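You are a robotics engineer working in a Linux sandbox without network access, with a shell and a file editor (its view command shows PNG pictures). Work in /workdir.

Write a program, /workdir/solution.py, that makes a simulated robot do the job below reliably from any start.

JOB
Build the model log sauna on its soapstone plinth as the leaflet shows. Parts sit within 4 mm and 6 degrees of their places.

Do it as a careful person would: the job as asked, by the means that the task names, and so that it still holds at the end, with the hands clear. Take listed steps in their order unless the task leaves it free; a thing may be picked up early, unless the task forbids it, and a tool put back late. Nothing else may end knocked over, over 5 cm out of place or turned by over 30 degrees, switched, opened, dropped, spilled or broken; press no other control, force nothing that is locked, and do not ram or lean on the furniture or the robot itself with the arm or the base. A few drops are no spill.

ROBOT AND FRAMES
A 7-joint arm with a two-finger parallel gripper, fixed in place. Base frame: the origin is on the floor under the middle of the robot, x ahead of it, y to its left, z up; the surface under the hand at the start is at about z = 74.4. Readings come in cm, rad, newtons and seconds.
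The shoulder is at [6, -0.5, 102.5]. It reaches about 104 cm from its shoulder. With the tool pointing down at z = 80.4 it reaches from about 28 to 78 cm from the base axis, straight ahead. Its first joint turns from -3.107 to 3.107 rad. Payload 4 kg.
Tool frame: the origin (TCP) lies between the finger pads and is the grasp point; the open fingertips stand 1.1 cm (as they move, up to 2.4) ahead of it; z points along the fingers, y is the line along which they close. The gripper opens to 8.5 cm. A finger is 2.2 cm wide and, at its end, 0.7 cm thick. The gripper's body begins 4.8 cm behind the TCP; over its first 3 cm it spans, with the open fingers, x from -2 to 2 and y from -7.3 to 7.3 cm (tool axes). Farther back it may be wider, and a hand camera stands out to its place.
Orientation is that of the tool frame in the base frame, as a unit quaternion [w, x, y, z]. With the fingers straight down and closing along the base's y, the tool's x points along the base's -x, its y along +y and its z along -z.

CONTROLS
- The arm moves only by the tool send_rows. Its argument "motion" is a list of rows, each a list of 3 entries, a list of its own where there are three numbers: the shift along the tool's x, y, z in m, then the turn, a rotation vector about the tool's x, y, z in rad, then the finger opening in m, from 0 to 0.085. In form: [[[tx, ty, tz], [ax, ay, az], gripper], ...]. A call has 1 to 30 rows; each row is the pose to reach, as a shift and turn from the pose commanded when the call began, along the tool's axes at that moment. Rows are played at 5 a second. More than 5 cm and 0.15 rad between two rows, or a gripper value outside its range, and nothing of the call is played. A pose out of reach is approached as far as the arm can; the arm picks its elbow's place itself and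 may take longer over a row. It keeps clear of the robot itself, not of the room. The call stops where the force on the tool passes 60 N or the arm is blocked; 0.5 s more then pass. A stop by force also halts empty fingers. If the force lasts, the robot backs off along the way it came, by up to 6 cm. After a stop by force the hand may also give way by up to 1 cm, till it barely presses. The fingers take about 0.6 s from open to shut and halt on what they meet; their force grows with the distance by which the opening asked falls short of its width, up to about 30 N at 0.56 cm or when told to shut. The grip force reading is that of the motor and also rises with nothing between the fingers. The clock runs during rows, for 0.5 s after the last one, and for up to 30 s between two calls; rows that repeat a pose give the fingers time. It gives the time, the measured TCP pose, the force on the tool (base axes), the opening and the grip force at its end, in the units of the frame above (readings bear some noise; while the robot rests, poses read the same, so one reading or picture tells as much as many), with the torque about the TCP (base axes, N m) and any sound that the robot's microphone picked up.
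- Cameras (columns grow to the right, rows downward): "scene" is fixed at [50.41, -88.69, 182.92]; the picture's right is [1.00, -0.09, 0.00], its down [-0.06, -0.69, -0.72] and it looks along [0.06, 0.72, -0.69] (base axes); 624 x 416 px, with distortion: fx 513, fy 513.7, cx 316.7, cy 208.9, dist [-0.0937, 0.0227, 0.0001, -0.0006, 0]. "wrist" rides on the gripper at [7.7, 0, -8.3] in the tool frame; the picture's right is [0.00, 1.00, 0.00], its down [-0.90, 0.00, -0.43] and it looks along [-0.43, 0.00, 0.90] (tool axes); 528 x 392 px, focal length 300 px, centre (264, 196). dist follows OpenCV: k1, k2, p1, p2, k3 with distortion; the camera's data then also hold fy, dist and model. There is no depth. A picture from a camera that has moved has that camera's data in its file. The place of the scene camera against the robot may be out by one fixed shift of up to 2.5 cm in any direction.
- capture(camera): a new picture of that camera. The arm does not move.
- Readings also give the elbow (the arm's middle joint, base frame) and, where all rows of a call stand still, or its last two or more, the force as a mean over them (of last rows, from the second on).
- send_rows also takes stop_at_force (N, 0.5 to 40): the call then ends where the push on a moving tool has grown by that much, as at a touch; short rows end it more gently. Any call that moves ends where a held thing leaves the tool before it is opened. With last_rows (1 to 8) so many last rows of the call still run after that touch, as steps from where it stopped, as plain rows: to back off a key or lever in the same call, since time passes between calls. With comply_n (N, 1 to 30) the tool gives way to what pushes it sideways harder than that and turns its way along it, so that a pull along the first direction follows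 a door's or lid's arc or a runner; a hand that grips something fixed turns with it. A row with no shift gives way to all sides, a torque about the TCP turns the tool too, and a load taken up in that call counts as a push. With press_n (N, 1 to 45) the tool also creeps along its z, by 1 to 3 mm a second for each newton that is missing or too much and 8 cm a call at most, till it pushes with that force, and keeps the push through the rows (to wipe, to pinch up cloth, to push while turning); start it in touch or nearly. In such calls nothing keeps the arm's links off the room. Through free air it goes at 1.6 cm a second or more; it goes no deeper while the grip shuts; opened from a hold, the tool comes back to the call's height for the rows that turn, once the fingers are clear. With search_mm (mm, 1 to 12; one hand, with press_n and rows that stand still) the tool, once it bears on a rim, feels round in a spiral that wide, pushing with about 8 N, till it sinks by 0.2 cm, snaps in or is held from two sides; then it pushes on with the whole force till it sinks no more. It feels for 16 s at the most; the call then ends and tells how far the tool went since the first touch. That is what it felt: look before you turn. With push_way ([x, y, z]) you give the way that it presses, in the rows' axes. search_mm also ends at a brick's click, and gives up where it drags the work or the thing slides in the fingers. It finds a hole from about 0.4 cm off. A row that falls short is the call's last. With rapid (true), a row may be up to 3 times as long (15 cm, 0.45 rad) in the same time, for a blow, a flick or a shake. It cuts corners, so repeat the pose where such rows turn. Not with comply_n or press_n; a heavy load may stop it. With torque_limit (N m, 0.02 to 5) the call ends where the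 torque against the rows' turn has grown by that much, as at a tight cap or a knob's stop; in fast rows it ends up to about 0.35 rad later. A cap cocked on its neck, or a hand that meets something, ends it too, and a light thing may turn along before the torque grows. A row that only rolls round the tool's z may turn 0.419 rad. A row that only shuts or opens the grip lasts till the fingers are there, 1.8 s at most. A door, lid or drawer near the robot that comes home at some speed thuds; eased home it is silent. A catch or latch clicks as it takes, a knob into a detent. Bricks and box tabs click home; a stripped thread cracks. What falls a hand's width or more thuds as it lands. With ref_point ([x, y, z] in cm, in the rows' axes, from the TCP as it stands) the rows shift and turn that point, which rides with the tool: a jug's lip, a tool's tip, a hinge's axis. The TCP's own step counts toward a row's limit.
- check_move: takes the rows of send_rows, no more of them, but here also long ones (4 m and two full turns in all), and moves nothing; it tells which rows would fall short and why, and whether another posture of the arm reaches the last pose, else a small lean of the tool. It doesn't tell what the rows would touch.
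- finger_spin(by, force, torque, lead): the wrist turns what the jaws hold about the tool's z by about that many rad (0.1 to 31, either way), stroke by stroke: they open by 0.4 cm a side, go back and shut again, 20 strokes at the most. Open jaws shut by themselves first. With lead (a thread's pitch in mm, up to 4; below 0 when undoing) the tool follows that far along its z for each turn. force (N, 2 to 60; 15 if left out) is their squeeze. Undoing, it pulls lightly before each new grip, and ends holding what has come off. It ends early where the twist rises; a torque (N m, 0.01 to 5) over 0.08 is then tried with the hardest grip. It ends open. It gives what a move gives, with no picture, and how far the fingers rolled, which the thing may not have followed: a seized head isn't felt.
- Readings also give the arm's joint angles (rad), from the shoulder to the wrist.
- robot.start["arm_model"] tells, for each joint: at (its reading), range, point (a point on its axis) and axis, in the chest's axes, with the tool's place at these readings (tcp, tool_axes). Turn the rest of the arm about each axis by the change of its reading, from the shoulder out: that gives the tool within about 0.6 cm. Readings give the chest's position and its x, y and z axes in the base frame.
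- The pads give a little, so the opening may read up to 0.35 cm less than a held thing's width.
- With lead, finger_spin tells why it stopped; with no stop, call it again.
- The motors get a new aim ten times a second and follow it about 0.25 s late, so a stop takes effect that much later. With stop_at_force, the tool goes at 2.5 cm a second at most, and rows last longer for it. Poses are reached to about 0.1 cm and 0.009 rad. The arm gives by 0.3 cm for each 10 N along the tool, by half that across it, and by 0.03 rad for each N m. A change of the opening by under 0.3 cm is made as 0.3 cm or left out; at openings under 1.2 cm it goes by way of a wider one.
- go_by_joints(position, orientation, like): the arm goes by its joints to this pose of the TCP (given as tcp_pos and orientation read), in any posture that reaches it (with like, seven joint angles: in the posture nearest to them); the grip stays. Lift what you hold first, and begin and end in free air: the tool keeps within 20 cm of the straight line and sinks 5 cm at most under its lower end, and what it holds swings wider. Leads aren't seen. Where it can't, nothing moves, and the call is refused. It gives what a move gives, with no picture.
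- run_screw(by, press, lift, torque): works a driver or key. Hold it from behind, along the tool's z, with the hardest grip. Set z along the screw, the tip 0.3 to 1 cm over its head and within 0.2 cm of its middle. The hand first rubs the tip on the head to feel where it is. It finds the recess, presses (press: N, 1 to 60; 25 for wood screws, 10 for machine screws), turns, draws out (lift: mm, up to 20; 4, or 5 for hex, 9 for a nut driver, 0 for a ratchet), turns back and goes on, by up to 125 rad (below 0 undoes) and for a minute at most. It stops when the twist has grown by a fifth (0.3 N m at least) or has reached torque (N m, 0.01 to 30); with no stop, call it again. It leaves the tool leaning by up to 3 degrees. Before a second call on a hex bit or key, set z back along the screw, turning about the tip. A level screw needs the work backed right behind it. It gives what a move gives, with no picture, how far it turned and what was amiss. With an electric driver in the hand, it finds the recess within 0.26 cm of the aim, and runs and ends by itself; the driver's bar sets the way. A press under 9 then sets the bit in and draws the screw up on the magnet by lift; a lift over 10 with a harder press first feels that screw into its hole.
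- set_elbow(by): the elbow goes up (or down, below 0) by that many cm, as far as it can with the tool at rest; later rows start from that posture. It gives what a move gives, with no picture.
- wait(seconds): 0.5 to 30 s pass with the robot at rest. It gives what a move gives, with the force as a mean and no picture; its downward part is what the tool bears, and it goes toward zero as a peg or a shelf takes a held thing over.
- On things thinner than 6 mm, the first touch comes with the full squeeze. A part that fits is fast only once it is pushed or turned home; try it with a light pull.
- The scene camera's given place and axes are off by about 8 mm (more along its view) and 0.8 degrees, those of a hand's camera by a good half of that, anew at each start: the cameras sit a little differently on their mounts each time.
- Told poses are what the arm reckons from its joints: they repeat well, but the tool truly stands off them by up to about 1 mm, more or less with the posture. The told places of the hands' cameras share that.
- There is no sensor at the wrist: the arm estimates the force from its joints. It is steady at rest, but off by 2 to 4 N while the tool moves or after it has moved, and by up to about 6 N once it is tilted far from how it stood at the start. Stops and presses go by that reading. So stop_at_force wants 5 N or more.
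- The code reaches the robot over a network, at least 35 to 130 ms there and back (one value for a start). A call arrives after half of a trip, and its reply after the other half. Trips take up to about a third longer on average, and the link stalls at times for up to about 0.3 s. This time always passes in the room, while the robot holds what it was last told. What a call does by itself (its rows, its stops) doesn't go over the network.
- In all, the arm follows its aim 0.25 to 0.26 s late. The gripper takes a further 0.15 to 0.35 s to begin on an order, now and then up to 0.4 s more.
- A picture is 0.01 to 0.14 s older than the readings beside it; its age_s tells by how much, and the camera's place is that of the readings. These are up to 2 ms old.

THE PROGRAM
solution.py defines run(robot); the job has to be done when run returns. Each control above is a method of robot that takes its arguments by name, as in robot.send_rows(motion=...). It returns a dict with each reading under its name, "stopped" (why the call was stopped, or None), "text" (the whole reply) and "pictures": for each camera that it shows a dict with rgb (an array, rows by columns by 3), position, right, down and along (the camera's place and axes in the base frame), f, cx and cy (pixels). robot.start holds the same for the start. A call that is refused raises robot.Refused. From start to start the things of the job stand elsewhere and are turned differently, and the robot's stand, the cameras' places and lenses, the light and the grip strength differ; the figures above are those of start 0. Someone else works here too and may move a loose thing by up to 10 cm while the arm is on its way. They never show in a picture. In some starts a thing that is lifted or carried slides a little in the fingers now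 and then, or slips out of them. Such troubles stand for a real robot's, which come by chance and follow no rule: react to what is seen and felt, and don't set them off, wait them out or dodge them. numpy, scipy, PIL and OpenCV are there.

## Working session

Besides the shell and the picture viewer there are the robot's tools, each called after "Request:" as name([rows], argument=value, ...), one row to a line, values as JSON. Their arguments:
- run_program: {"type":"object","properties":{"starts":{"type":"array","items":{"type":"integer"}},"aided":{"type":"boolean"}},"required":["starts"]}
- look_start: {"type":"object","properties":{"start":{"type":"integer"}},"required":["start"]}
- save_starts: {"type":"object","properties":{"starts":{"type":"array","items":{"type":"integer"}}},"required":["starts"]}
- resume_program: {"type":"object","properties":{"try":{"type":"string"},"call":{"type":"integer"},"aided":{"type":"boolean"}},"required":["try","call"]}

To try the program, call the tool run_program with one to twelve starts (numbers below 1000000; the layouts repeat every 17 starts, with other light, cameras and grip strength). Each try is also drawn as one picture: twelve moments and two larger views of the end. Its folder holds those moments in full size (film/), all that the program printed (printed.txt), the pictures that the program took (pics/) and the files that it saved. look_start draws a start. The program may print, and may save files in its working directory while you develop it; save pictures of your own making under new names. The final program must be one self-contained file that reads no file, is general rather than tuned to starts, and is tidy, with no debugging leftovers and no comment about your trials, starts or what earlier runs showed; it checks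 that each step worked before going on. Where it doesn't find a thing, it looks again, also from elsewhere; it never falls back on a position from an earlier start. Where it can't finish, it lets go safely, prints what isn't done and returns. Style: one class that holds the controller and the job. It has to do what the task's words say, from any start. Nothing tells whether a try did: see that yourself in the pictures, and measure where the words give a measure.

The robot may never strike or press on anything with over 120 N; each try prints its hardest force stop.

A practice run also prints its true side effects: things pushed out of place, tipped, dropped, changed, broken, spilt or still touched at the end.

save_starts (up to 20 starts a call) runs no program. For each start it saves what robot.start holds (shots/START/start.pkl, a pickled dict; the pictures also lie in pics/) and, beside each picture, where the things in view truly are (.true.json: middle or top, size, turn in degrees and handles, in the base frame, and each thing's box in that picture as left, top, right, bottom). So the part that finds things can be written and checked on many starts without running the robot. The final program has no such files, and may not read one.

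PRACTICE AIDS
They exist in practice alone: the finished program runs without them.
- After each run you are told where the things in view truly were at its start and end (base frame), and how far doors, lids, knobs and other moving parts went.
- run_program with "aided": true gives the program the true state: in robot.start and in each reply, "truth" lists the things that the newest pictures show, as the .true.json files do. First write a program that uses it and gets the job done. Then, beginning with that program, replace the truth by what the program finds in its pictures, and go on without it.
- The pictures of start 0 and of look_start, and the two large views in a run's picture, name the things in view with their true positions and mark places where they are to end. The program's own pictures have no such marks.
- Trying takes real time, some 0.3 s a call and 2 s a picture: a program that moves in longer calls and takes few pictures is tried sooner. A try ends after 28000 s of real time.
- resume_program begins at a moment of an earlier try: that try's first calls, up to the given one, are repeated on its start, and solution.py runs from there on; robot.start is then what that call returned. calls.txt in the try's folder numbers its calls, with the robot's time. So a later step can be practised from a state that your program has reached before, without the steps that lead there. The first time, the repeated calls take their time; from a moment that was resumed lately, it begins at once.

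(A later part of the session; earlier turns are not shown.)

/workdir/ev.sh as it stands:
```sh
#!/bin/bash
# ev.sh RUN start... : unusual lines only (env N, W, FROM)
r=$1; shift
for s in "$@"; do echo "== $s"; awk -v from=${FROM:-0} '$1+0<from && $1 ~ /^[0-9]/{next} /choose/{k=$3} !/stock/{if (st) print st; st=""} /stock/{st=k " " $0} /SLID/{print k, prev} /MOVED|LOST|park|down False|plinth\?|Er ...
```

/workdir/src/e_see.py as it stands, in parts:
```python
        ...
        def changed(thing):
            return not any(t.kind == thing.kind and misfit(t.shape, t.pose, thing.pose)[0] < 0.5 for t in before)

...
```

Request:
run_program(starts=[104,105,106,107,108,109,110,111,112,113,114,115], aided=true)

```text
start 104: the program ran to its end; ended at 1712 s after 828 calls; force stops 0; side effects: none; picture: runs/016_start104/film.png
truly, at the start (base frame, cm): soapstone plinth middle [49.2, 28.4, 74.6], turned -55.0 degrees; short log middle [12.9, 49.9, 74.6], turned -44.0 degrees; short log middle [26.0, 36.2, 74.6], turned -43.0 degrees; short log middle [21.4, 46.7, 74.6], turned -42.0 degrees; short log middle [26.3, 30.5, 74.6], turned 135.0 degrees; short log middle [20.9, 56.0, 74.6], turned -43.0 degrees; short log middle [33.5, 42.8, 74.6], turned -35.0 degrees; long log middle [29.1, 53.9, 74.6], turned -45.0 degrees; long log middle [30.2, 58.6, 74.6], turned -43.0 degrees; long log middle [32.3, 62.4, 74.6], turned -44.0 degrees; long log middle [36.1, 75.8, 74.6], turned -75.0 degrees; stub log middle [43.0, 47.5, 74.6], turned 62.0 degrees; stub log middle [53.4, 54.3, 74.6], turned -95.0 degrees; stub log middle [46.7, 62.9, 74.6], turned 42.0 degrees; stub log middle [54.9, 44.6, 74.6], turned -167.0 degrees; log gable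 middle [47.9, 9.2, 76.2], turned -49.0 degrees
truly, at the end (base frame, cm): soapstone plinth middle [49.1, 28.6, 74.6], turned -55.0 degrees; short log middle [53.3, 23.0, 81.1], turned 35.0 degrees; short log middle [53.2, 23.1, 76.0], turned -145.0 degrees; short log middle [53.3, 23.0, 78.6], turned 35.0 degrees; long log middle [53.1, 31.2, 82.4], turned -55.0 degrees; long log middle [45.7, 26.0, 82.4], turned -55.0 degrees; long log middle [53.0, 31.2, 77.3], turned -55.0 degrees; long log middle [53.1, 31.2, 79.8], turned -55.0 degrees; stub log middle [49.1, 21.2, 79.8], turned -55.0 degrees; stub log middle [49.1, 21.2, 77.3], turned -55.0 degrees; log gable middle [53.3, 23.0, 85.4], turned 35.0 degrees; dark model roof middle [49.4, 28.6, 87.4], turned -55.0 degrees; model chimney middle [49.4, 28.6, 92.6], turned 125.0 degrees
built 20 calls 828 real 1685 cpu 187 lost 5

start 105: the program ran to its end; ended at 2183 s after 1029 calls; force stops 0; side effects: none; picture: runs/016_start105/film.png
truly, at the start (base frame, cm): soapstone plinth middle [49.8, 34.3, 75.3], turned -42.0 degrees; short log middle [11.0, 49.9, 75.3], turned -53.0 degrees; short log middle [24.9, 35.5, 75.3], turned -16.0 degrees; short log middle [12.7, 56.5, 75.3], turned -42.0 degrees; short log middle [26.6, 43.3, 75.3], turned -47.0 degrees; short log middle [14.3, 60.4, 75.3], turned -45.0 degrees; short log middle [39.6, 50.3, 75.3], turned -4.0 degrees; long log middle [22.7, 60.2, 75.3], turned -37.0 degrees; long log middle [26.0, 63.4, 75.3], turned -43.0 degrees; long log middle [33.7, 80.1, 75.3], turned -34.0 degrees; long log middle [35.6, 66.3, 75.3], turned -42.0 degrees; stub log middle [51.0, 53.6, 75.3], turned -13.0 degrees; stub log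 middle [36.8, 28.9, 75.3], turned -51.0 degrees; stub log middle [26.2, 68.4, 75.3], turned -39.0 degrees; stub log middle [65.0, 42.5, 75.3], turned -86.0 degrees; log gable middle [71.1, -1.2, 76.9], turned -18.0 degrees
truly, at the end (base frame, cm): soapstone plinth middle [49.8, 34.3, 75.3], turned -42.0 degrees; short log middle [45.0, 39.2, 79.3], turned 48.0 degrees; short log middle [45.0, 39.1, 76.7], turned 47.0 degrees; short log middle [55.1, 30.2, 81.8], turned 48.0 degrees; short log middle [55.1, 30.0, 79.3], turned -132.0 degrees; short log middle [45.0, 39.3, 81.8], turned 47.0 degrees; short log middle [55.1, 29.9, 76.7], turned -132.0 degrees; long log middle [53.1, 38.0, 80.5], turned 138.0 degrees; long log middle [53.2, 38.1, 83.1], turned -42.0 degrees; long log middle [47.1, 31.5, 83.1], turned -42.0 degrees; long log middle [53.1, 37.9, 78.0], turned 137.0 degrees; stub log middle [42.6, 35.2, 78.0], turned 137.0 degrees; stub log middle [51.4, 27.4, 80.5], turned -42.0 degrees; stub log middle [51.4, 27.2, 78.0], turned -42.0 degrees; log gable middle [55.2, 30.3, 86.1], turned 48.0 degrees; red model door middle [47.0, 31.2, 78.6], turned -42.0 degrees
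built 20 calls 1029 real 2064 cpu 230 lost 5

start 106: the program ran to its end; ended at 1605 s after 780 calls; force stops 0; side effects: none; picture: runs/016_start106/film.png
truly, at the start (base frame, cm): soapstone plinth middle [52.5, 20.8, 75.2], turned -50.0 degrees; short log middle [11.1, 47.5, 75.1], turned 127.0 degrees; short log middle [39.4, 16.6, 75.1], turned -57.0 degrees; short log middle [18.0, 53.1, 75.1], turned -64.0 degrees; short log middle [28.1, 27.7, 75.1], turned -34.0 degrees; short log middle [36.2, 49.9, 75.1], turned 137.0 degrees; short log middle [24.8, 38.5, 75.1], turned -135.0 degrees; long log middle [30.9, 46.5, 75.1], turned -49.0 degrees; long log middle [47.4, 61.1, 75.1], turned 132.0 degrees; long log middle [37.6, 55.4, 75.1], turned -52.0 degrees; long log middle [39.3, 61.2, 75.1], turned -52.0 degrees; stub log middle [74.0, 27.0, 75.1], turned 93.0 degrees; stub log middle [39.2, 34.2, 75.1], turned -51.0 degrees; stub log middle [57.6, 35.7, 75.1], turned -77.0 degrees; stub log middle [62.3, 41.4, 75.1], turned -31.0 degrees; log gable middle [62.8, 2.3, 76.8], turned -13.0 degrees
truly, at the end (base frame, cm): soapstone plinth middle [52.5, 20.8, 75.2], turned -50.0 degrees; short log middle [48.4, 26.3, 79.1], turned -140.0 degrees; short log middle [57.1, 15.8, 79.1], turned -140.0 degrees; short log middle [57.0, 15.7, 76.5], turned 39.0 degrees; short log middle [48.4, 26.2, 76.5], turned 40.0 degrees; short log middle [57.1, 15.9, 81.7], turned -141.0 degrees; long log middle [56.2, 23.9, 83.0], turned -50.0 degrees; long log middle [49.3, 18.3, 83.0], turned -50.0 degrees; long log middle [56.2, 23.8, 77.8], turned -50.0 degrees; long log middle [56.2, 23.9, 80.4], turned 130.0 degrees; stub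 log middle [53.0, 13.7, 80.4], turned -50.0 degrees; stub log middle [53.0, 13.6, 77.8], turned -50.0 degrees; red model door middle [49.3, 18.1, 78.4], turned -50.0 degrees; dark model roof middle [52.7, 21.1, 87.9], turned 130.0 degrees; model chimney middle [52.7, 21.1, 93.1], turned -51.0 degrees
built 20 calls 780 real 1571 cpu 140 lost 5

start 107: the program ran to its end; ended at 3362 s after 1550 calls; force stops 0; side effects: none; picture: runs/016_start107/film.png
truly, at the start (base frame, cm): soapstone plinth middle [47.5, 34.0, 76.3], turned -45.0 degrees; short log middle [9.4, 53.0, 76.2], turned -46.0 degrees; short log middle [21.5, 40.4, 76.2], turned -69.0 degrees; short log middle [14.6, 56.0, 76.2], turned -57.0 degrees; short log middle [26.7, 44.7, 76.2], turned -47.0 degrees; short log middle [19.0, 59.5, 76.2], turned -49.0 degrees; short log middle [30.5, 46.7, 76.2], turned -44.0 degrees; long log middle [27.3, 58.1, 76.2], turned -54.0 degrees; long log middle [34.6, 57.0, 76.2], turned -47.0 degrees; long log middle [43.4, 66.3, 76.2], turned 45.0 degrees; long log middle [34.7, 79.2, 76.2], turned -63.0 degrees; stub log middle [32.3, 68.1, 76.2], turned 156.0 degrees; stub log middle [51.7, 51.6, 76.2], turned 38.0 degrees; stub log middle [63.2, 39.8, 76.2], turned 136.0 degrees; stub log middle [49.7, 59.4, 76.2], turned -56.0 degrees; log gable middle [50.9, 15.7, 77.9], turned 40.0 degrees
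truly, at the end (base frame, cm): soapstone plinth middle [47.5, 34.0, 76.3], turned -45.0 degrees; short log middle [42.9, 39.1, 82.8], turned 45.0 degrees; short log middle [42.8, 39.0, 77.7], turned -135.0 degrees; short log middle [42.8, 39.0, 80.2], turned 45.0 degrees; long log middle [50.8, 37.4, 81.5], turned 135.0 degrees; long log middle [50.9, 37.4, 78.9], turned 135.0 degrees; long log middle [50.8, 37.4, 84.1], turned -45.0 degrees; long log middle [44.5, 31.0, 84.1], turned 135.0 degrees; stub log middle [40.3, 35.2, 81.5], turned 135.0 degrees; stub log middle [48.6, 26.8, 78.9], turned -45.0 degrees; stub log middle [40.2, 35.2, 78.9], turned 135.0 degrees; log gable middle [42.8, 39.1, 87.1], turned 45.0 degrees; red model door middle [44.4, 31.0, 79.6], turned 135.0 degrees; dark model roof middle [47.6, 34.2, 89.0], turned 135.0 degrees; model chimney middle [0.3, 19.5, 5.8], turned 96.0 degrees
y(self.add(kind, seat) for _ in range(12)):
           ~~~^^^^^^^^^^^^^^^^^^^^^^^^^^^^^^^^^^^^^^^^^
  File "solution.py", line 1544, in <genexpr>
    if not any(self.add(kind, seat) for _ in range(12)):
               ~~~~~~~~^^^^^^^^^^^^
  File "solution.py", line 1618, in add2
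    if b.robot.n > 1500: raise SystemError("long")
                         ^^^^^^^^^^^^^^^^^^^^^^^^^
SystemError: long

built 19 calls 1550 real 3122 cpu 344 lost 8

start 108: the program ran to its end; ended at 2674 s after 1205 calls; force stops 0; side effects: gable on the floor; picture: runs/016_start108/film.png
truly, at the start (base frame, cm): soapstone plinth middle [46.4, 34.4, 76.3], turned 43.0 degrees; short log middle [-1.6, 56.2, 76.2], turned 162.0 degrees; short log middle [13.9, 40.2, 76.2], turned -48.0 degrees; short log middle [9.0, 57.0, 76.2], turned -38.0 degrees; short log middle [19.4, 45.2, 76.2], turned -43.0 degrees; short log middle [11.6, 61.8, 76.2], turned 139.0 degrees; short log middle [26.2, 51.1, 76.2], turned -49.0 degrees; long log middle [24.5, 61.1, 76.2], turned 129.0 degrees; long log middle [44.6, 78.3, 76.2], turned -71.0 degrees; long log middle [24.6, 67.3, 76.2], turned -43.0 degrees; long log middle [30.7, 71.7, 76.2], turned -20.0 degrees; stub log middle [38.0, 50.7, 76.2], turned -116.0 degrees; stub log middle [44.2, 50.0, 76.2], turned 52.0 degrees; stub log middle [29.0, 36.3, 76.2], turned -106.0 degrees; stub log middle [54.3, 52.2, 76.2], turned 124.0 degrees; log gable middle [43.8, 16.8, 77.9], turned -39.0 degrees
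truly, at the end (base frame, cm): soapstone plinth middle [46.4, 34.4, 76.3], turned 43.0 degrees; short log middle [41.3, 29.9, 82.8], turned 134.0 degrees; short log middle [41.3, 29.9, 77.7], turned 134.0 degrees; short log middle [41.3, 29.9, 80.2], turned -46.0 degrees; short log middle [51.2, 39.3, 77.7], turned -47.0 degrees; short log middle [51.2, 39.2, 82.8], turned 134.0 degrees; short log middle [51.3, 39.2, 80.2], turned -46.0 degrees; long log middle [43.2, 37.8, 78.9], turned 43.0 degrees; long log middle [49.3, 31.3, 84.1], turned -136.0 degrees; long log middle [43.2, 37.8, 81.5], turned -136.0 degrees; long log middle [43.1, 37.8, 84.1], turned -137.0 degrees; stub log middle [45.0, 27.3, 78.9], turned -136.0 degrees; stub log middle [53.7, 35.3, 78.9], turned 43.0 degrees; stub log middle [45.1, 27.2, 81.5], turned -136.0 degrees; stub log middle [53.7, 35.4, 81.5], turned 43.0 degrees; log gable middle [35.8, -17.3, 1.9], turned -169.0 degrees
Not done: the gable of step 9 and all that follows it.
built 17 calls 1205 real 2319 cpu 255 lost 6

start 109: the program ran to its end; ended at 2746 s after 1256 calls; force stops 0; side effects: model roof on the floor; picture: runs/016_start109/film.png
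truly, at the start (base frame, cm): soapstone plinth middle [48.3, 36.8, 75.8], turned -41.0 degrees; short log middle [11.1, 46.2, 75.7], turned 136.0 degrees; short log middle [16.5, 47.5, 75.7], turned -41.0 degrees; short log middle [14.0, 54.4, 75.7], turned -42.0 degrees; short log middle [26.6, 43.0, 75.7], turned -42.0 degrees; short log middle [17.6, 56.6, 75.7], turned -44.0 degrees; short log middle [30.9, 47.2, 75.7], turned -40.0 degrees; long log middle [22.5, 60.1, 75.7], turned -42.0 degrees; long log middle [30.1, 58.6, 75.7], turned -43.0 degrees; long log middle [27.1, 67.7, 75.7], turned -45.0 degrees; long log middle [34.7, 67.9, 75.7], turned -49.0 degrees; stub log middle [38.4, 20.7, 75.7], turned 131.0 degrees; stub log middle [45.4, 54.4, 75.7], turned 45.0 degrees; stub log middle [63.7, 42.6, 75.7], turned -87.0 degrees; stub log middle [47.9, 73.9, 75.7], turned -89.0 degrees; log gable middle [43.9, 24.0, 77.4], turned 148.0 degrees
truly, at the end (base frame, cm): soapstone plinth middle [48.3, 36.8, 75.8], turned -41.0 degrees; short log middle [43.3, 41.4, 79.7], turned -131.0 degrees; short log middle [53.7, 32.5, 79.7], turned -131.0 degrees; short log middle [43.4, 41.5, 82.3], turned 49.0 degrees; short log middle [43.3, 41.4, 77.2], turned 49.0 degrees; short log middle [53.7, 32.6, 82.3], turned 49.0 degrees; short log middle [53.5, 32.5, 77.2], turned -131.0 degrees; long log middle [45.6, 33.7, 83.6], turned -41.0 degrees; long log middle [51.6, 40.5, 83.6], turned -41.0 degrees; long log middle [51.4, 40.4, 78.5], turned -41.0 degrees; long log middle [51.5, 40.4, 81.0], turned -41.0 degrees; stub log middle [41.0, 37.5, 81.0], turned 139.0 degrees; stub log middle [41.0, 37.5, 78.5], turned 139.0 degrees; stub log middle [50.1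, 29.8, 81.0], turned -41.0 degrees; log gable middle [43.5, 41.6, 86.6], turned 49.0 degrees; log gable middle [53.7, 32.6, 86.6], turned 49.0 degrees
Not done: the roof of step 10 and all that follows it.
built 18 calls 1256 real 2754 cpu 272 lost 8

start 110: the program ran to its end; ended at 1646 s after 826 calls; force stops 0; side effects: none; picture: runs/016_start110/film.png
truly, at the start (base frame, cm): soapstone plinth middle [55.6, 14.5, 75.3], turned -53.0 degrees; short log middle [19.4, 38.2, 75.2], turned -53.0 degrees; short log middle [36.1, 18.6, 75.2], turned 122.0 degrees; short log middle [19.5, 45.6, 75.2], turned 135.0 degrees; short log middle [38.2, 26.2, 75.2], turned 130.0 degrees; short log middle [28.0, 42.9, 75.2], turned -49.0 degrees; short log middle [63.5, 39.8, 75.2], turned -46.0 degrees; long log middle [35.4, 40.2, 75.2], turned -54.0 degrees; long log middle [31.3, 55.7, 75.2], turned -59.0 degrees; long log middle [41.7, 50.7, 75.2], turned -53.0 degrees; long log middle [46.8, 53.0, 75.2], turned -47.0 degrees; stub log middle [71.1, 25.9, 75.2], turned -30.0 degrees; stub log middle [66.9, 20.7, 75.2], turned 163.0 degrees; stub log middle [56.2, 38.4, 75.2], turned -17.0 degrees; stub log middle [52.2, 58.5, 75.2], turned 83.0 degrees; log gable middle [62.0, -7.7, 76.9], turned 151.0 degrees
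truly, at the end (base frame, cm): soapstone plinth middle [55.6, 14.5, 75.3], turned -53.0 degrees; short log middle [51.6, 20.2, 79.2], turned 37.0 degrees; short log middle [51.7, 20.1, 76.7], turned -143.0 degrees; short log middle [51.7, 20.1, 81.8], turned -143.0 degrees; short log middle [59.9, 9.3, 76.7], turned -143.0 degrees; long log middle [52.2, 12.0, 83.1], turned 127.0 degrees; long log middle [59.4, 17.4, 80.5], turned 127.0 degrees; long log middle [59.4, 17.3, 83.1], turned 127.0 degrees; long log middle [59.4, 17.4, 77.9], turned 127.0 degrees; stub log middle [48.6, 16.7, 80.5], turned 127.0 degrees; stub log middle [48.6, 16.7, 77.9], turned 127.0 degrees; log gable middle [51.7, 20.1, 86.1], turned -143.0 degrees; dark model roof middle [55.8, 14.7, 88.0], turned -53.0 degrees; model chimney middle [55.8, 14.8, 93.2], turned 37.0 degrees
built 20 calls 826 real 1584 cpu 140 lost 5

start 111: the program ran to its end; ended at 2569 s after 1184 calls; force stops 0; side effects: gable on the floor; picture: runs/016_start111/film.png
truly, at the start (base frame, cm): soapstone plinth middle [50.7, 33.0, 75.9], turned -48.0 degrees; short log middle [6.7, 56.8, 75.8], turned 152.0 degrees; short log middle [29.2, 35.0, 75.8], turned -44.0 degrees; short log middle [13.3, 59.6, 75.8], turned 143.0 degrees; short log middle [29.5, 40.7, 75.8], turned -46.0 degrees; short log middle [16.2, 44.0, 75.8], turned -47.0 degrees; short log middle [31.8, 44.2, 75.8], turned -48.0 degrees; long log middle [28.4, 57.1, 75.8], turned -44.0 degrees; long log middle [28.9, 62.8, 75.8], turned -50.0 degrees; long log middle [26.0, 74.8, 75.8], turned 125.0 degrees; long log middle [48.4, 69.5, 75.8], turned 115.0 degrees; stub log middle [48.1, 54.7, 75.8],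 turned 37.0 degrees; stub log middle [47.0, 17.2, 75.8], turned -174.0 degrees; stub log middle [54.0, 53.5, 75.8], turned 60.0 degrees; stub log middle [61.7, 45.6, 75.8], turned -97.0 degrees; log gable middle [68.6, 9.1, 77.5], turned 133.0 degrees
truly, at the end (base frame, cm): soapstone plinth middle [50.7, 33.0, 75.9], turned -48.0 degrees; short log middle [46.4, 38.2, 79.8], turned -138.0 degrees; short log middle [55.4, 28.0, 79.8], turned 42.0 degrees; short log middle [55.5, 28.1, 77.2], turned 42.0 degrees; short log middle [55.5, 28.1, 82.4], turned 42.0 degrees; short log middle [46.4, 38.2, 77.2], turned 42.0 degrees; short log middle [46.4, 38.3, 82.4], turned 42.0 degrees; long log middle [54.3, 36.1, 81.1], turned 132.0 degrees; long log middle [54.3, 36.2, 78.5], turned -48.0 degrees; long log middle [54.3, 36.1, 83.7], turned 132.0 degrees; long log middle [47.6, 30.2, 83.7], turned 131.0 degrees; stub log middle [43.7, 34.6, 78.5], turned 131.0 degrees; stub log middle [43.6, 34.5, 81.1], turned 132.0 degrees; log gable middle [55.5, 28.1, 86.6], turned -138.0 degrees; log gable middle [24.6, -28.0, 1.4], turned -24.0 degrees; red model door middle [47.6, 30.1, 79.2], turned 132.0 degrees
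Not done: the gable of step 9 and all that follows it.
built 17 calls 1184 real 2279 cpu 248 lost 4

start 112: the program ran to its end; ended at 1636 s after 640 calls; force stops 0; side effects: model door on the floor; picture: runs/016_start112/film.png
truly, at the start (base frame, cm): soapstone plinth middle [53.9, 25.9, 75.5], turned -43.0 degrees; short log middle [9.1, 47.3, 75.5], turned 123.0 degrees; short log middle [33.7, 22.1, 75.5], turned 135.0 degrees; short log middle [15.5, 49.9, 75.5], turned -51.0 degrees; short log middle [28.7, 35.5, 75.5], turned -37.0 degrees; short log middle [21.7, 50.1, 75.5], turned -45.0 degrees; short log middle [69.0, 33.6, 75.5], turned 131.0 degrees; long log middle [28.7, 49.6, 75.5], turned -39.0 degrees; long log middle [34.2, 52.9, 75.5], turned -48.0 degrees; long log middle [36.1, 57.3, 75.5], turned -43.0 degrees; long log middle [42.4, 60.8, 75.5], turned 141.0 degrees; stub log middle [39.3, 34.8, 75.5], turned 135.0 degrees; stub log middle [44.3, 39.3, 75.5], turned -36.0 degrees; stub log middle [49.6, 48.8, 75.5], turned 48.0 degrees; stub log middle [65.3, 30.7, 75.5], turned 126.0 degrees; log gable middle [74.2, -4.6, 77.1], turned -139.0 degrees
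truly, at the end (base frame, cm): soapstone plinth middle [53.9, 25.9, 75.5], turned -43.0 degrees; short log middle [9.1, 47.3, 75.5], turned 123.0 degrees; short log middle [33.7, 22.1, 75.5], turned 135.0 degrees; short log middle [15.5, 49.9, 75.5], turned -51.0 degrees; short log middle [28.7, 35.5, 75.5], turned -37.0 degrees; short log middle [21.7, 50.1, 75.5], turned -45.0 degrees; short log middle [69.0, 33.6, 75.5], turned 131.0 degrees; long log middle [28.7, 49.6, 75.5], turned -39.0 degrees; long log middle [34.2, 52.9, 75.5], turned -48.0 degrees; long log middle [36.1, 57.3, 75.5], turned -43.0 degrees; long log middle [42.4, 60.8, 75.5], turned 141.0 degrees; stub log middle [39.3, 34.8, 75.5], turned 135.0 degrees; stub log middle [44.3, 39.3, 75.5], turned -36.0 degrees; stub log middle [49.6, 48.8, 75.5], turned 48.0 degrees; stub log middle [65.3, 30.7, 75.5], turned 126.0 degrees; log gable middle [74.2, -4.6, 77.1], turned -139.0 degrees
Not done: the door of step 2 and all that follows it.
built 1 calls 640 real 1527 cpu 242 lost 1

start 113: the program ran to its end; ended at 2437 s after 1105 calls; force stops 0; side effects: none; picture: runs/016_start113/film.png
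truly, at the start (base frame, cm): soapstone plinth middle [35.0, 41.2, 74.9], turned 33.0 degrees; short log middle [-13.2, 55.2, 74.8], turned -51.0 degrees; short log middle [4.2, 42.7, 74.8], turned -40.0 degrees; short log middle [-4.5, 56.2, 74.8], turned -34.0 degrees; short log middle [8.4, 44.8, 74.8], turned -42.0 degrees; short log middle [-1.4, 60.1, 74.8], turned -47.0 degrees; short log middle [11.8, 47.0, 74.8], turned -40.0 degrees; long log middle [4.1, 62.2, 74.8], turned -46.0 degrees; long log middle [5.4, 68.5, 74.8], turned -39.0 degrees; long log middle [8.4, 72.7, 74.8], turned -42.0 degrees; long log middle [25.6, 77.1, 74.8], turned 67.0 degrees; stub log middle [25.2, 56.4, 74.8], turned -52.0 degrees; stub log middle [28.8, 62.7, 74.8], turned 175.0 degrees; stub log middle [20.0, 30.5, 74.8], turned -176.0 degrees; stub log middle [14.1, 79.0, 74.8], turned 10.0 degrees; log gable middle [31.2, 20.2, 76.5], turned -65.0 degrees
truly, at the end (base frame, cm): soapstone plinth middle [35.0, 41.2, 74.9], turned 33.0 degrees; short log middle [29.2, 37.7, 76.2], turned -57.0 degrees; short log middle [40.6, 45.2, 78.8], turned 123.0 degrees; short log middle [29.2, 37.7, 78.8], turned 123.0 degrees; short log middle [40.5, 45.2, 81.4], turned 123.0 degrees; short log middle [40.6, 45.2, 76.2], turned 123.0 degrees; short log middle [29.1, 37.7, 81.4], turned 123.0 degrees; long log middle [32.4, 45.3, 80.1], turned 33.0 degrees; long log middle [32.4, 45.2, 77.5], turned -147.0 degrees; long log middle [32.4, 45.2, 82.7], turned 33.0 degrees; long log middle [37.3, 37.6, 82.7], turned 33.0 degrees; stub log middle [42.2, 40.9, 77.5], turned 33.0 degrees; stub log middle [32.3, 34.5, 77.5], turned -147.0 degrees; stub log middle [32.3, 34.5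, 80.1], turned -147.0 degrees; stub log middle [42.2, 40.9, 80.1], turned 33.0 degrees; log gable middle [26.9, 36.2, 84.9], turned 123.0 degrees
Not done: the gable of step 9 and all that follows it.
built 17 calls 1105 real 2227 cpu 250 lost 4

start 114: the program ran to its end; ended at 2260 s after 992 calls; force stops 0; side effects: none; picture: runs/016_start114/film.png
truly, at the start (base frame, cm): soapstone plinth middle [46.4, 36.2, 75.1], turned -39.0 degrees; short log middle [5.6, 51.4, 75.0], turned -40.0 degrees; short log middle [22.2, 37.8, 75.0], turned -36.0 degrees; short log middle [10.9, 53.0, 75.0], turned -39.0 degrees; short log middle [37.1, 54.1, 75.0], turned -125.0 degrees; short log middle [10.5, 60.0, 75.0], turned -55.0 degrees; short log middle [41.7, 19.3, 75.0], turned -41.0 degrees; long log middle [20.0, 58.5, 75.0], turned -39.0 degrees; long log middle [23.9, 60.3, 75.0], turned -39.0 degrees; long log middle [25.8, 63.3, 75.0], turned -41.0 degrees; long log middle [35.5, 79.8, 75.0], turned 52.0 degrees; stub log middle [29.1, 42.4, 75.0], turned -65.0 degrees; stub log middle [33.6, 29.8, 75.0], turned 16.0 degrees; stub log middle [49.9, 50.8, 75.0], turned 168.0 degrees; stub log middle [62.8, 42.4, 75.0], turned -150.0 degrees; log gable middle [75.8, 3.6, 76.7], turned 142.0 degrees
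truly, at the end (base frame, cm): soapstone plinth middle [46.4, 36.2, 75.1], turned -39.0 degrees; short log middle [41.3, 40.7, 81.6], turned 51.0 degrees; short log middle [51.8, 32.1, 81.6], turned -129.0 degrees; short log middle [51.8, 32.0, 79.0], turned -129.0 degrees; short log middle [51.8, 32.1, 76.5], turned -129.0 degrees; short log middle [41.3, 40.7, 79.0], turned 51.0 degrees; short log middle [41.3, 40.7, 76.5], turned 51.0 degrees; long log middle [49.4, 39.8, 80.3], turned -39.0 degrees; long log middle [43.7, 32.9, 82.9], turned 141.0 degrees; long log middle [49.4, 39.9, 82.9], turned 141.0 degrees; long log middle [49.4, 39.9, 77.7], turned -39.0 degrees; stub log middle [48.2, 29.1, 77.7], turned -39.0 degrees; stub log middle [39.1, 36.7, 77.7], turned 141.0 degrees; stub log middle [48.2, 29.2, 80.3], turned -39.0 degrees; log gable middle [51.8, 32.1, 85.9], turned -129.0 degrees; red model door middle [43.6, 32.9, 78.4], turned 140.0 degrees
built 20 calls 992 real 2202 cpu 313 lost 5

start 115: the program ran to its end; ended at 2616 s after 1218 calls; force stops 0; side effects: none; picture: runs/016_start115/film.png
truly, at the start (base frame, cm): soapstone plinth middle [49.1, 28.0, 76.2], turned -50.0 degrees; short log middle [7.4, 56.3, 76.1], turned 120.0 degrees; short log middle [28.2, 46.5, 76.1], turned -47.0 degrees; short log middle [20.7, 69.6, 76.1], turned -148.0 degrees; short log middle [38.9, 17.8, 76.1], turned -47.0 degrees; short log middle [41.4, 71.4, 76.1], turned 141.0 degrees; short log middle [24.8, 37.4, 76.1], turned 97.0 degrees; long log middle [26.3, 56.6, 76.1], turned -45.0 degrees; long log middle [29.6, 59.3, 76.1], turned -50.0 degrees; long log middle [34.2, 63.0, 76.1], turned -55.0 degrees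; long log middle [36.2, 67.2, 76.1], turned -52.0 degrees; stub log middle [39.9, 44.9, 76.1], turned -44.0 degrees; stub log middle [43.6, 51.6, 76.1], turned -172.0 degrees; stub log middle [15.3, 54.6, 76.1], turned -54.0 degrees; stub log middle [54.4, 45.7, 76.1], turned 66.0 degrees; log gable middle [58.6, 9.6, 77.8], turned -79.0 degrees
truly, at the end (base frame, cm): soapstone plinth middle [49.1, 28.2, 76.2], turned -50.0 degrees; short log middle [53.7, 23.1, 77.5], turned 40.0 degrees; short log middle [44.9, 33.5, 80.1], turned -140.0 degrees; short log middle [53.6, 23.1, 80.1], turned -140.0 degrees; short log middle [44.9, 33.5, 77.5], turned 40.0 degrees; short log middle [44.9, 33.5, 82.7], turned 40.0 degrees; short log middle [53.6, 23.0, 82.7], turned 40.0 degrees; long log middle [52.7, 31.2, 78.8], turned -50.0 degrees; long log middle [52.7, 31.1, 81.4], turned -50.0 degrees; long log middle [52.7, 31.1, 84.0], turned 130.0 degrees; long log middle [45.8, 25.4, 84.0], turned -50.0 degrees; stub log middle [42.1, 29.9, 78.8], turned 130.0 degrees; stub log middle [42.0, 29.9, 81.4], turned 130.0 degrees; log gable middle [30.0, 48.5, 75.7], turned -26.0 degrees; log gable middle [53.7, 23.0, 86.9], turned -140.0 degrees; red model door middle [45.8, 25.4, 79.4], turned 130.0 degrees
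Not done: the gable of step 9 and all that follows it.
built 17 calls 1218 real 2552 cpu 352 lost 5
```

```bash
cd /workdir; for s in 108 111 113 115; do f=$(grep "dropped gable" runs/016_start$s/trace.txt | head -1 | awk '{print $1}'); echo == $s; awk -v f=$f '$1>=f' runs/016_start$s/trace.txt | grep -v "  q \| stock 1[4-7]" | sed 's/  */ /g; s/array//g; s/miss {} extra {} //; s/[(),]//g' | head -17 | cut -c1-130; done
```

```text
== 108
 618 NOTE dropped gable 16 tilt
 618 LOST gable [43.78 16.85 89.21] 0.61
 659 NOTE hunt gable plinth 7 None
 675 NOTE hunt gable gable 7 None
 675 choose gable [58.82 17.46 74.99] cost 0.00 0.15 3.4 [0. 0. 5.22] [ 0. 0. -1.]
 678 confirm gable 0.93 0.06 0.2 [ 0. 0. 30. 0. 0. 0.]
 681 gap 1.8 23.0 [-0.02 -0.07 -0.01] [ 0.8 1. 0.94 1.43 -0.84 1.14 -0.34]
 682 gripped 0.69 0.84 0.00 [ 0.03 -0. 0.03]
 685 hold 0.71 [0. 1.02] 0.5
 685 SLID
 685 house 0.66 0.03 True
 689 down True [-0. 0.01 -0. ] 0.21 [-1.7 0.1 1.0]
 690 hold 0.72 [-0. -0.] 0.0
 690 house 0.62 0.04 True
 690 seat 0.03 [ 0.04 0.01 -0.02] [0. 0. 0.]
 694 placed gable 0.93 0.04 0.3
 736 NOTE hunt gable plinth 7 None
== 111
 624 NOTE dropped gable 17 tilt
 624 LOST gable [67.04 -9.5 86.85] 0.55
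 667 NOTE hunt gable plinth 7 None
 683 NOTE hunt gable gable 7 None
 728 NOTE hunt gable plinth 7 None
 773 NOTE hunt gable plinth 7 None
 818 NOTE hunt gable plinth 7 None
 863 NOTE hunt gable plinth 7 None
 908 NOTE hunt gable plinth 7 None
 953 NOTE hunt gable plinth 7 None
 998 NOTE hunt gable plinth 7 None
1043 NOTE hunt gable plinth 7 None
1088 NOTE hunt gable plinth 7 None
1133 NOTE hunt gable plinth 7 None
1183 NOTE hunt gable plinth 7 None
== 113
 560 NOTE dropped gable 17 house
 560 LOST gable [30.04 37.64 97.13] 0.56
 606 NOTE hunt gable plinth 7 [31.96 40.16 84.93] [ 0.  1.  -0.01] [0.18 0.73]
 606 choose gable [30.12 37.88 84.95] cost 2.00 23.00 7.4 [-0. -2.93 1.09] [-0. -0. -1.]
 608 confirm gable 0.76 0.04 0.0 [ 0. 0. 54. 0. 0. 0.]
 611 gap 5.88 44.8 [-0.05 -0.07 -0.03] [ 0.83 0.62 -0.25 1.66 0.18 0.89 1.31]
 612 gripped 0.37 0.84 0.00 [ 0.06 -0. 0.03]
 614 choose gable [29.36 37.85 84.96] cost 0.75 5.76 3.4 [1.04 0. 5.08] [ 0.95 0.31 -0. ]
 614 choose gable [28.82 38.69 84.96] cost 0.50 5.50 3.4 [0.69 0. 5.16] [ 0.92 0.39 -0. ]
 614 choose gable [29.91 37.01 84.96] cost 0.75 5.76 3.4 [1.04 0. 5.08] [ 0.95 0.31 -0. ]
 614 park [29.36 37.85 84.96] [0. 1. 0.]
 617 hold 0.48 [-0. 0.] 0.0
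 619 down True [ 0.02 -0.08 0.02] 0.28 [0.5 0.0 -0.4]
 620 hold 0.47 [-0. 0.] 0.0
 624 placed gable 0.79 0.12 0.1
 624 choose gable [29.39 37.74 84.96] cost 0.75 5.76 3.4 [1.04 0. 5.08] [ 0.95 0.31 -0. ]
 626 play 3.34 3.8 None ["out of reach approached as far as the arm can: row 6 row 6: the arm would meet the robot's body; short b
== 115
 768 NOTE dropped gable 16 tilt
 768 LOST gable [59.52 6.38 87.13] 0.55
 810 stock 21 ['gable' [57.49 6.36 75.81] [0. 1. 0.] 'gable' [60.14 -3.66 75.81] [0. 1. 0.]]
 827 stock 27 ['gable' [60.15 -3.68 75.81] [0. 1. 0.] 'gable' [57.49 6.37 75.81] [0. 1. 0.]]
 827 choose gable [60.15 -3.68 75.81] cost 2.00 23.00 7.4 [ 0. -2.93 1.34] [ 0. -0. -1.]
 829 confirm gable 0.64 0.04 0.1 [ 0. 0. 53. 0. 0. 0.]
 832 gap 5.87 43.2 [-0.18 -0.05 0.02] [-0.32 0.94 -0.4 1.38 0.41 0.9 0.67]
 833 gripped 0.71 0.69 0.00 [ 0.15 0. -0.01]
 835 choose gable [53.39 23.23 86.23] cost 1.25 6.42 3.4 [1.69 0. 4.84] [-0.26 0.97 -0. ]
 835 choose gable [52.63 22.58 86.23] cost 1.25 6.29 3.4 [1.69 0. 4.84] [-0.26 0.97 -0. ]
 835 choose gable [54.16 23.87 86.23] cost 1.50 7.03 3.4 [2. 0. 4.68] [-0.18 0.98 -0. ]
 835 park [53.39 23.23 86.23] [0. 1. 0.]
 837 hold 0.78 [-0. 0.] 0.0
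 841 down True [ 0.05 -0.01 0.05] 0.09 [0.4 -1.3 1.4]
 842 hold 0.78 [-0. 0.] 0.0
 846 placed gable 0.69 0.09 0.0
 846 choose gable [53.48 23.2 86.23] cost 1.25 6.69 3.4 [1.69 0. 4.84] [-0.26 0.97 -0. ]
```

```bash
cd /workdir && cat > tr.sh <<'E'
#!/bin/bash
# tr.sh RUN_startN from to [lines] [width]
awk -v f=$2 -v t=$3 '$1>=f && $1<=t' runs/$1/trace.txt | grep -v "  q \|house 0" | sed 's/  */ /g; s/array//g; s/miss {} extra {} //; s/[(),]//g; s/the force on the tool changed.*/force/' | head -${4:-40} | cut -c1-${5:-130}
E
chmod +x tr.sh; ./tr.sh 016_start113 625 900 12 330; echo; ./tr.sh 016_start115 847 1300 70 120; grep -h "  play" runs/016_*/trace.txt | grep -v "force on the tool changed" | grep -o "None .*\|stopped.*" | sed 's/[0-9.]\+/N/g' | cut -c1-150 | sort | uniq -c | sort -rn | head
```

```text
 626 play 3.34 3.8 None ["out of reach approached as far as the arm can: row 6 row 6: the arm would meet the robot's body; short by 0.7 cm and 0.07 rad"]
 626 NOTE missed
 657 stock 16 miss {'gable': 1} extra {} []
 672 NOTE hunt gable plinth 7 [26.9  36.16 84.93] [0.  1.  0.02] [0.25 0.82]
 672 choose gable [29.36 37.76 84.89] cost 0.75 8.76 3.4 [1.04 0. 5.08] [ 0.95 0.31 -0.02]
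 674 play 2.86 2.5 None ["out of reach approached as far as the arm can: row 7 row 7: the arm would meet the robot's body; short by 1.9 cm and 0.052 rad"]
 674 NOTE missed
 705 stock 16 miss {'gable': 1} extra {} []
 720 NOTE hunt gable plinth 7 [26.91 36.16 84.91] [-0.  1.  0.01] [0.26 0.84]
 720 choose gable [29.36 37.76 84.87] cost 0.75 11.76 3.4 [1.04 0. 5.08] [ 0.95 0.31 -0.01]
 722 play 2.81 2.6 None ["out of reach approached as far as the arm can: row 7 row 7: the arm would meet the robot's body; short by 1.9 cm and 0.052 rad"]
 722 NOTE missed

 849 confirm gable 0.69 0.29 0.1 [ 0. 0. 48. 0. 0. 0.]
 852 gap 1.8 42.3 [ 0.01 -0.02 -0.02] [-0.26 1.36 -0.13 1.16 -1.09 1.75 -2.18]
 853 gripped 0.40 0.60 0.00 [-0.02 -0. 0.02]
 855 park [60.86 36.66 74.91] [0. 0. 1.]
 857 hold 0.71 [-0. -0.] 0.0
 861 down True [ 0.02 -0.01 0.25] 0.16 [0.1 -0.4 2.8]
 862 hold 0.72 [-0. -0.] 0.0
 866 placed gable 0.92 0.06 0.0
 866 choose gable [60.86 36.71 74.91] cost 0.00 0.03 3.4 [0. 0. 5.22] [ 0. 0. -1.]
 869 confirm gable 0.77 0.08 0.1 [ 0. 0. 30. 0. 0. 0.]
 872 gap 1.8 43.1 [-0.05 -0.06 0.01] [ 0.45 1.1 -0.39 0.87 0.37 1.23 1.39]
 873 gripped 0.63 0.73 0.00 [ 0.04 -0. 0.01]
 875 play 11.84 63.5 stopped in row 7: the held thing left the tool; the commanded pose is now the measured one []
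 875 LOST gable [59.37 33.25 93.71] 0.55
 902 stock 14 ['gable' [57.49 6.4  75.81] [0. 1. 0.] 'gable' [60.54 36.87 75.81] [0. 1. 0.]]
 910 stock 18 ['gable' [57.46 6.42 75.81] [0. 1. 0.] 'gable' [60.56 36.87 75.81] [0. 1. 0.]]
 920 stock 22 ['gable' [57.44 6.35 75.81] [0. 1. 0.] 'gable' [60.59 36.83 75.81] [0. 1. 0.]]
 920 choose gable [60.59 36.83 75.81] cost 2.00 23.00 7.4 [-0. -2.93 1.34] [ 0. 0. -1.]
 922 confirm gable 0.67 0.06 0.1 [ 0. 0. 53. 0. 0. 0.]
 925 gap 5.87 42.5 [ 0.03 -0.02 0.01] [ 0.57 1.19 -0.08 0.71 0.08 1.25 1.51]
 926 gripped 0.66 0.63 0.00 [-0.02 0. 0.01]
 928 choose gable [53.39 23.23 86.23] cost 1.25 6.53 3.4 [1.69 0. 4.84] [-0.26 0.97 -0. ]
 928 choose gable [52.63 22.58 86.23] cost 1.25 6.29 3.4 [1.69 0. 4.84] [-0.26 0.97 -0. ]
 928 choose gable [54.16 23.87 86.23] cost 1.50 7.14 3.4 [2. 0. 4.68] [-0.18 0.98 -0. ]
 928 park [53.39 23.23 86.23] [0. 1. 0.]
 930 hold 0.79 [0. 0.] 0.0
 932 down True [-0.01 -0. 0.07] 0.24 [0.7 -0.2 0.3]
 933 hold 0.79 [0. 0.] 0.0
 937 placed gable 0.61 0.05 0.0
 937 choose gable [53.38 23.18 86.23] cost 1.25 6.54 3.4 [1.69 0. 4.84] [-0.26 0.97 -0. ]
 940 confirm gable 0.66 0.28 0.2 [ 0. 0. 47. 0. 0. 0.]
 943 gap 1.8 43.0 [ 0.08 -0.04 -0.02] [-0.26 1.36 -0.14 1.16 -1.09 1.75 -2.19]
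 944 gripped 0.38 0.63 0.00 [-0.07 -0. 0.02]
 946 park [60.85 36.67 74.91] [0. 0. 1.]
 948 hold 0.73 [-0. -0.] -0.0
 950 down True [0.06 0.05 0.21] 0.38 [0.2 1.0 1.4]
 951 hold 0.73 [-0. -0.] -0.0
 955 placed gable 0.92 0.06 0.4
 955 choose gable [60.85 36.73 74.91] cost 0.00 0.03 3.4 [0. 0. 5.22] [ 0. 0. -1.]
 957 confirm gable 0.81 0.04 0.1 [ 0. 0. 30. 0. 0. 0.]
 960 gap 1.8 43.0 [-0.02 0.02 -0.01] [ 0.64 1.07 0.13 0.89 -0.13 1.19 -1.51]
 961 gripped 0.62 0.73 0.00 [0.01 0. 0.03]
 964 hold 0.71 [-0. -0.] -0.0
 968 down True [ 0.05 -0.02 -0.02] 0.41 [-0.7 0.5 1.6]
 969 hold 0.68 [-0. -0.] -0.0
 969 seat 0.05 [-0.05 0.04 -0.03] [0. 0. 0.]
 973 placed gable 0.85 0.05 0.3
 973 choose gable [57.44 6.35 75.81] cost 7.00 33.02 8.5 [-0.34 -2.93 1.68] [ 0.09 0.49 -0.87]
 975 confirm gable 0.69 0.06 0.1 [ 0. 0. 55. 0. 0. 0.]
 978 play 0.81 0.3 None []
 978 gap 5.32 25.3 [ 0.25 0.15 -0.75] [-0.54 0.99 -0.62 1.57 -0.03 0.67 1.57]
 979 MOVED
 981 play 0.79 0.6 None []
 982 NOTE missed
1009 stock 14 ['gable' [56.62 7.  75.81] [0. 1. 0.]]
1013 stock 16 ['gable' [56.66 7.05 75.81] [0. 1. 0.]]
1024 stock 20 ['gable' [56.66 7.05 75.81] [0. 1. 0.]]
1024 choose gable [56.66 7.05 75.81] cost 2.00 43.69 7.4 [ 0. -2.93 1.34] [ 0. 0. -1.]
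1024 choose roof [75.11 9.73 74.91] cost 0.00 0.00 4.6 [0. 0. 7.96] [ 0. 0. -1.]
1027 confirm roof 0.82 0.05 0.1 [ 0. 0. 0. 0. 394. 8.]
1030 gap 2.97 42.8 [-0.04 -0.03 -0.06] [ 0.09 1.18 -0.18 0.55 0.16 1.42 -0.52]
1031 gripped 0.53 0.55 0.00 [0.05 0. 0.07]
1033 park [75.3 9.68 74.91] [0. 0. 1.]
1035 hold 0.76 [-0. -0.] 0.0
1038 play 0.57 0.1 stopped in row 3: force
1038 down False [-0.01 0.03 0.57] 0.12 [-1.3 0.3 -1.5]
1039 hold 0.74 [0. 0.56] 0.0
1039 SLID
1045 placed roof 0.74 0.02 0.1
1045 choose gable [56.66 7.05 75.81] cost 2.00 23.00 7.4 [ 0. -2.93 1.34] [ 0. 0. -1.]
     18 None []
     10 stopped in row N: the held thing left the tool; the commanded pose is now the measured one []
     10 None ["out of reach, approached as far as the arm can: row N (row N: the arm would meet the robot's body; short by N cm and N rad)"]
```

```bash
cd /workdir && ./tr.sh 016_start115 1046 1300 70 120 | grep -v "stock 1[4-7]\|hold\|gap\|down T" | head -24; FROM=50 N=60 W=120 ./ev.sh 016 107 109 | grep -v "hold 0.[4-9]\|down False\|posture\|LOST\|stock .. .. *$" | awk '!/hunt.*None/ || c++<3'
```

```text
1047 confirm gable 0.59 0.01 0.0 [ 0. 0. 53. 0. 0. 0.]
1051 gripped 0.73 0.70 0.00 [0.01 0. 0.05]
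1053 park [28.42 45.88 75.81] [0. 1. 0.]
1063 placed gable 0.71 0.04 0.4
1063 choose gable [28.46 45.9 75.81] cost 2.00 23.00 7.4 [-0. -2.93 1.34] [ 0. 0. -1.]
1065 confirm gable 0.70 0.01 0.0 [ 0. 0. 54. 0. 0. 0.]
1069 gripped 0.65 0.72 0.00 [-0.04 0. 0.04]
1071 park [28.49 45.85 75.81] [0. 1. 0.]
1080 placed gable 0.68 0.03 0.5
1080 choose gable [28.5 45.86 75.81] cost 2.00 23.00 7.4 [ 0. -2.93 1.34] [ 0. 0. -1.]
1082 confirm gable 0.72 0.01 0.1 [ 0. 0. 53. 0. 0. 0.]
1086 gripped 0.63 0.69 0.00 [-0.02 -0. 0.06]
1088 park [28.51 45.84 75.81] [0. 1. 0.]
1097 placed gable 0.62 0.06 0.5
1097 choose gable [28.59 45.84 75.81] cost 2.00 23.00 7.4 [-0. -2.93 1.34] [ 0. 0. -1.]
1099 confirm gable 0.72 0.01 0.1 [ 0. 0. 53. 0. 0. 0.]
1103 gripped 0.62 0.67 0.00 [0.05 0. 0.08]
1105 park [28.52 45.83 75.81] [0. 1. 0.]
1115 placed gable 0.68 0.06 0.0
1115 choose gable [28.55 45.88 75.81] cost 2.00 23.00 7.4 [-0. -2.93 1.34] [ 0. 0. -1.]
1117 confirm gable 0.70 0.01 0.0 [ 0. 0. 53. 0. 0. 0.]
1121 gripped 0.62 0.65 0.00 [-0.05 -0. -0. ]
1123 park [28.57 45.81 75.81] [0. 1. 0.]
1132 placed gable 0.71 0.04 0.0
== 107
 56 NOTE dropped stove 0 house
 83 stock 14 miss {'stove': 1} extra {} []
 98 NOTE hunt stove plinth 7 [52.73 28.22 77.73] [-1.  -0.  0.02] [0.27 0.83]
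 107 NOTE top [0.12 0.27]
stove 115 park [ 74.82 -12.83 75. ] [0. 0. 1.]
stove 129 placed stove 0.41 0.17 5.5
stove 129 NOTE second look
stove 135 placed stove 0.51 0.34 10.5
stub 275 NOTE dropped stub log 5 house
stub 311 stock 18 ['stub log' [69.04 41.28 75.9 ] [0. 1. 0.]]
stub 320 park [52.42 52.42 75. ] [0. 0. 1.]
long 400 stock 22 ['stub log' [69.04 41.29 75.9 ] [0. 1. 0.]]
short 430 NOTE dropped short log 7 near
short 479 stock 22 ['stub log' [69.04 41.28 75.9 ] [0. 1. 0.]]
stub 522 park [48.17 55.89 75. ] [0. 0. 1.]
stub 569 stock 22 ['stub log' [46.38 52.62 75.9 ] [0. 1. 0.] 'stub log' [69.06 41.28 75.9 ] [0. 1. 0.]]
stub 578 park [75.37 1.77 78.6 ] [ 1. 0. -0.]
stub 598 park [75.98 1.91 77.52] [ 0. 0. -1.]
stub 635 park [74.67 -3.39 75.9 ] [0. 1. 0.]
stub 653 park [74.86 -2.85 78.6 ] [1. 0. 0.]
stub 672 park [75.95 -2.91 77.52] [ 0. 0. -1.]
long 777 park [29.82 65.83 75. ] [0. 0. 1.]
long 814 stock 18 ['long log' [31.39 68.77 75.9 ] [0. 1. 0.]]
long 822 park [31.49 65.89 84.5 ] [-1. 0. -0.]
long 842 park [31.19 65.32 75. ] [0. 0. 1.]
gable 881 NOTE dropped gable 16 house
gable 908 stock 14 miss {'gable': 1} extra {} []
gable 923 NOTE hunt gable plinth 7 [50.46 31.4  87.88] [ 0.  -0.1  0.99] [0.23 0.89]
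gable 932 park [33.88 46.26 75. ] [0. 0. 1.]
chimney 1010 NOTE dropped chimney 19 house
chimney 1037 stock 14 miss {'chimney': 1} extra {} []
chimney 1052 NOTE hunt chimney plinth 7 None
chimney 1059 NOTE hunt chimney chimney 3 [32.74 33.42 79.57] [ 0.01 -0.02 1. ] [0.08 0.74]
chimney 1061 confirm chimney 0.16 0.08 1.0 [0. 8. 0. 0. 1. 3.]
chimney 1061 NOTE missed
chimney 1089 stock 14 miss {'chimney': 1} extra {} []
chimney 1104 NOTE hunt chimney plinth 7 None
chimney 1119 NOTE hunt chimney chimney 7 [15.88 38.18 74.73] [-0.58 0.62 0.52] [0.08 0.42]
chimney 1147 stock 14 miss {'chimney': 1} extra {} []
chimney 1162 NOTE hunt chimney plinth 7 [24.54 30.82 81.33] [ 0.43 -0.41 -0.8 ] [0.07 0.44]
chimney 1164 confirm chimney 0.30 0.42 3.0 [ 0. 0. 12. 1. 0. 0.]
chimney 1164 NOTE missed
chimney 1191 stock 14 miss {'chimney': 1} extra {} []
chimney 1206 NOTE hunt chimney plinth 7 [63.85 54.25 80.8 ] [-0.7  0.44 -0.56] [0.06 0.46]
chimney 1208 confirm chimney 0.26 0.14 2.6 [ 0. 0. 0. 0. 12. 2.]
chimney 1208 NOTE missed
== 109
 59 NOTE dropped stove 0 seat
 86 stock 14 miss {'stove': 1} extra {} []
 101 NOTE hunt stove plinth 7 [51.07 35.66 77.53] [ 0.01 -0.03 -1. ] [0.12 0.82]
 110 NOTE top [0.12 0.24]
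 110 NOTE found at its place
door 145 stock 14 miss {'door': 1} extra {} []
door 160 NOTE hunt door plinth 7 [45.52 33.51 79.09] [ 0. 0. -1.] [0.22 0.86]
door 172 NOTE top [0.01 0.95]
door 172 NOTE found at its place
short 201 NOTE dropped short log 3 house
short 228 stock 14 miss {'short log': 1} extra {} []
short 243 NOTE hunt short log plinth 7 [50.6  31.8  78.32] [-0.07 -0.02 1. ] [0.19 0.79]
short 253 park [71.89 4.01 74.52] [0. 0. 1.]
stub 392 park [27.67 45.06 74.52] [0. 0. 1.]
long 587 NOTE dropped long log 15 house
long 614 stock 14 miss {'long log': 1} extra {} []
long 629 NOTE hunt long log plinth 7 [45.13 34.22 84.88] [ 0. -0. 1.] [0.21 0.83]
gable 659 NOTE dropped gable 16 seat
gable 686 stock 14 miss {'gable': 1} extra {} []
gable 701 NOTE hunt gable plinth 7 [53.59 32.37 86.6 ] [-0. -0. 1.] [0.17 0.92]
gable 701 NOTE found at its place
roof 728 NOTE dropped roof 18 house
roof 755 stock 14 miss {'roof': 1} extra {} []
roof 770 NOTE hunt roof plinth 7 None
roof 810 stock 14 miss {'roof': 1} extra {} []
roof 853 stock 14 miss {'roof': 1} extra {} []
roof 896 stock 14 miss {'roof': 1} extra {} []
roof 939 stock 14 miss {'roof': 1} extra {} []
roof 982 stock 14 miss {'roof': 1} extra {} []
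roof 1025 stock 14 miss {'roof': 1} extra {} []
roof 1068 stock 14 miss {'roof': 1} extra {} []
roof 1111 stock 14 miss {'roof': 1} extra {} []
roof 1154 stock 14 miss {'roof': 1} extra {} []
roof 1197 stock 14 miss {'roof': 1} extra {} []
roof 1240 stock 14 miss {'roof': 1} extra {} []
```

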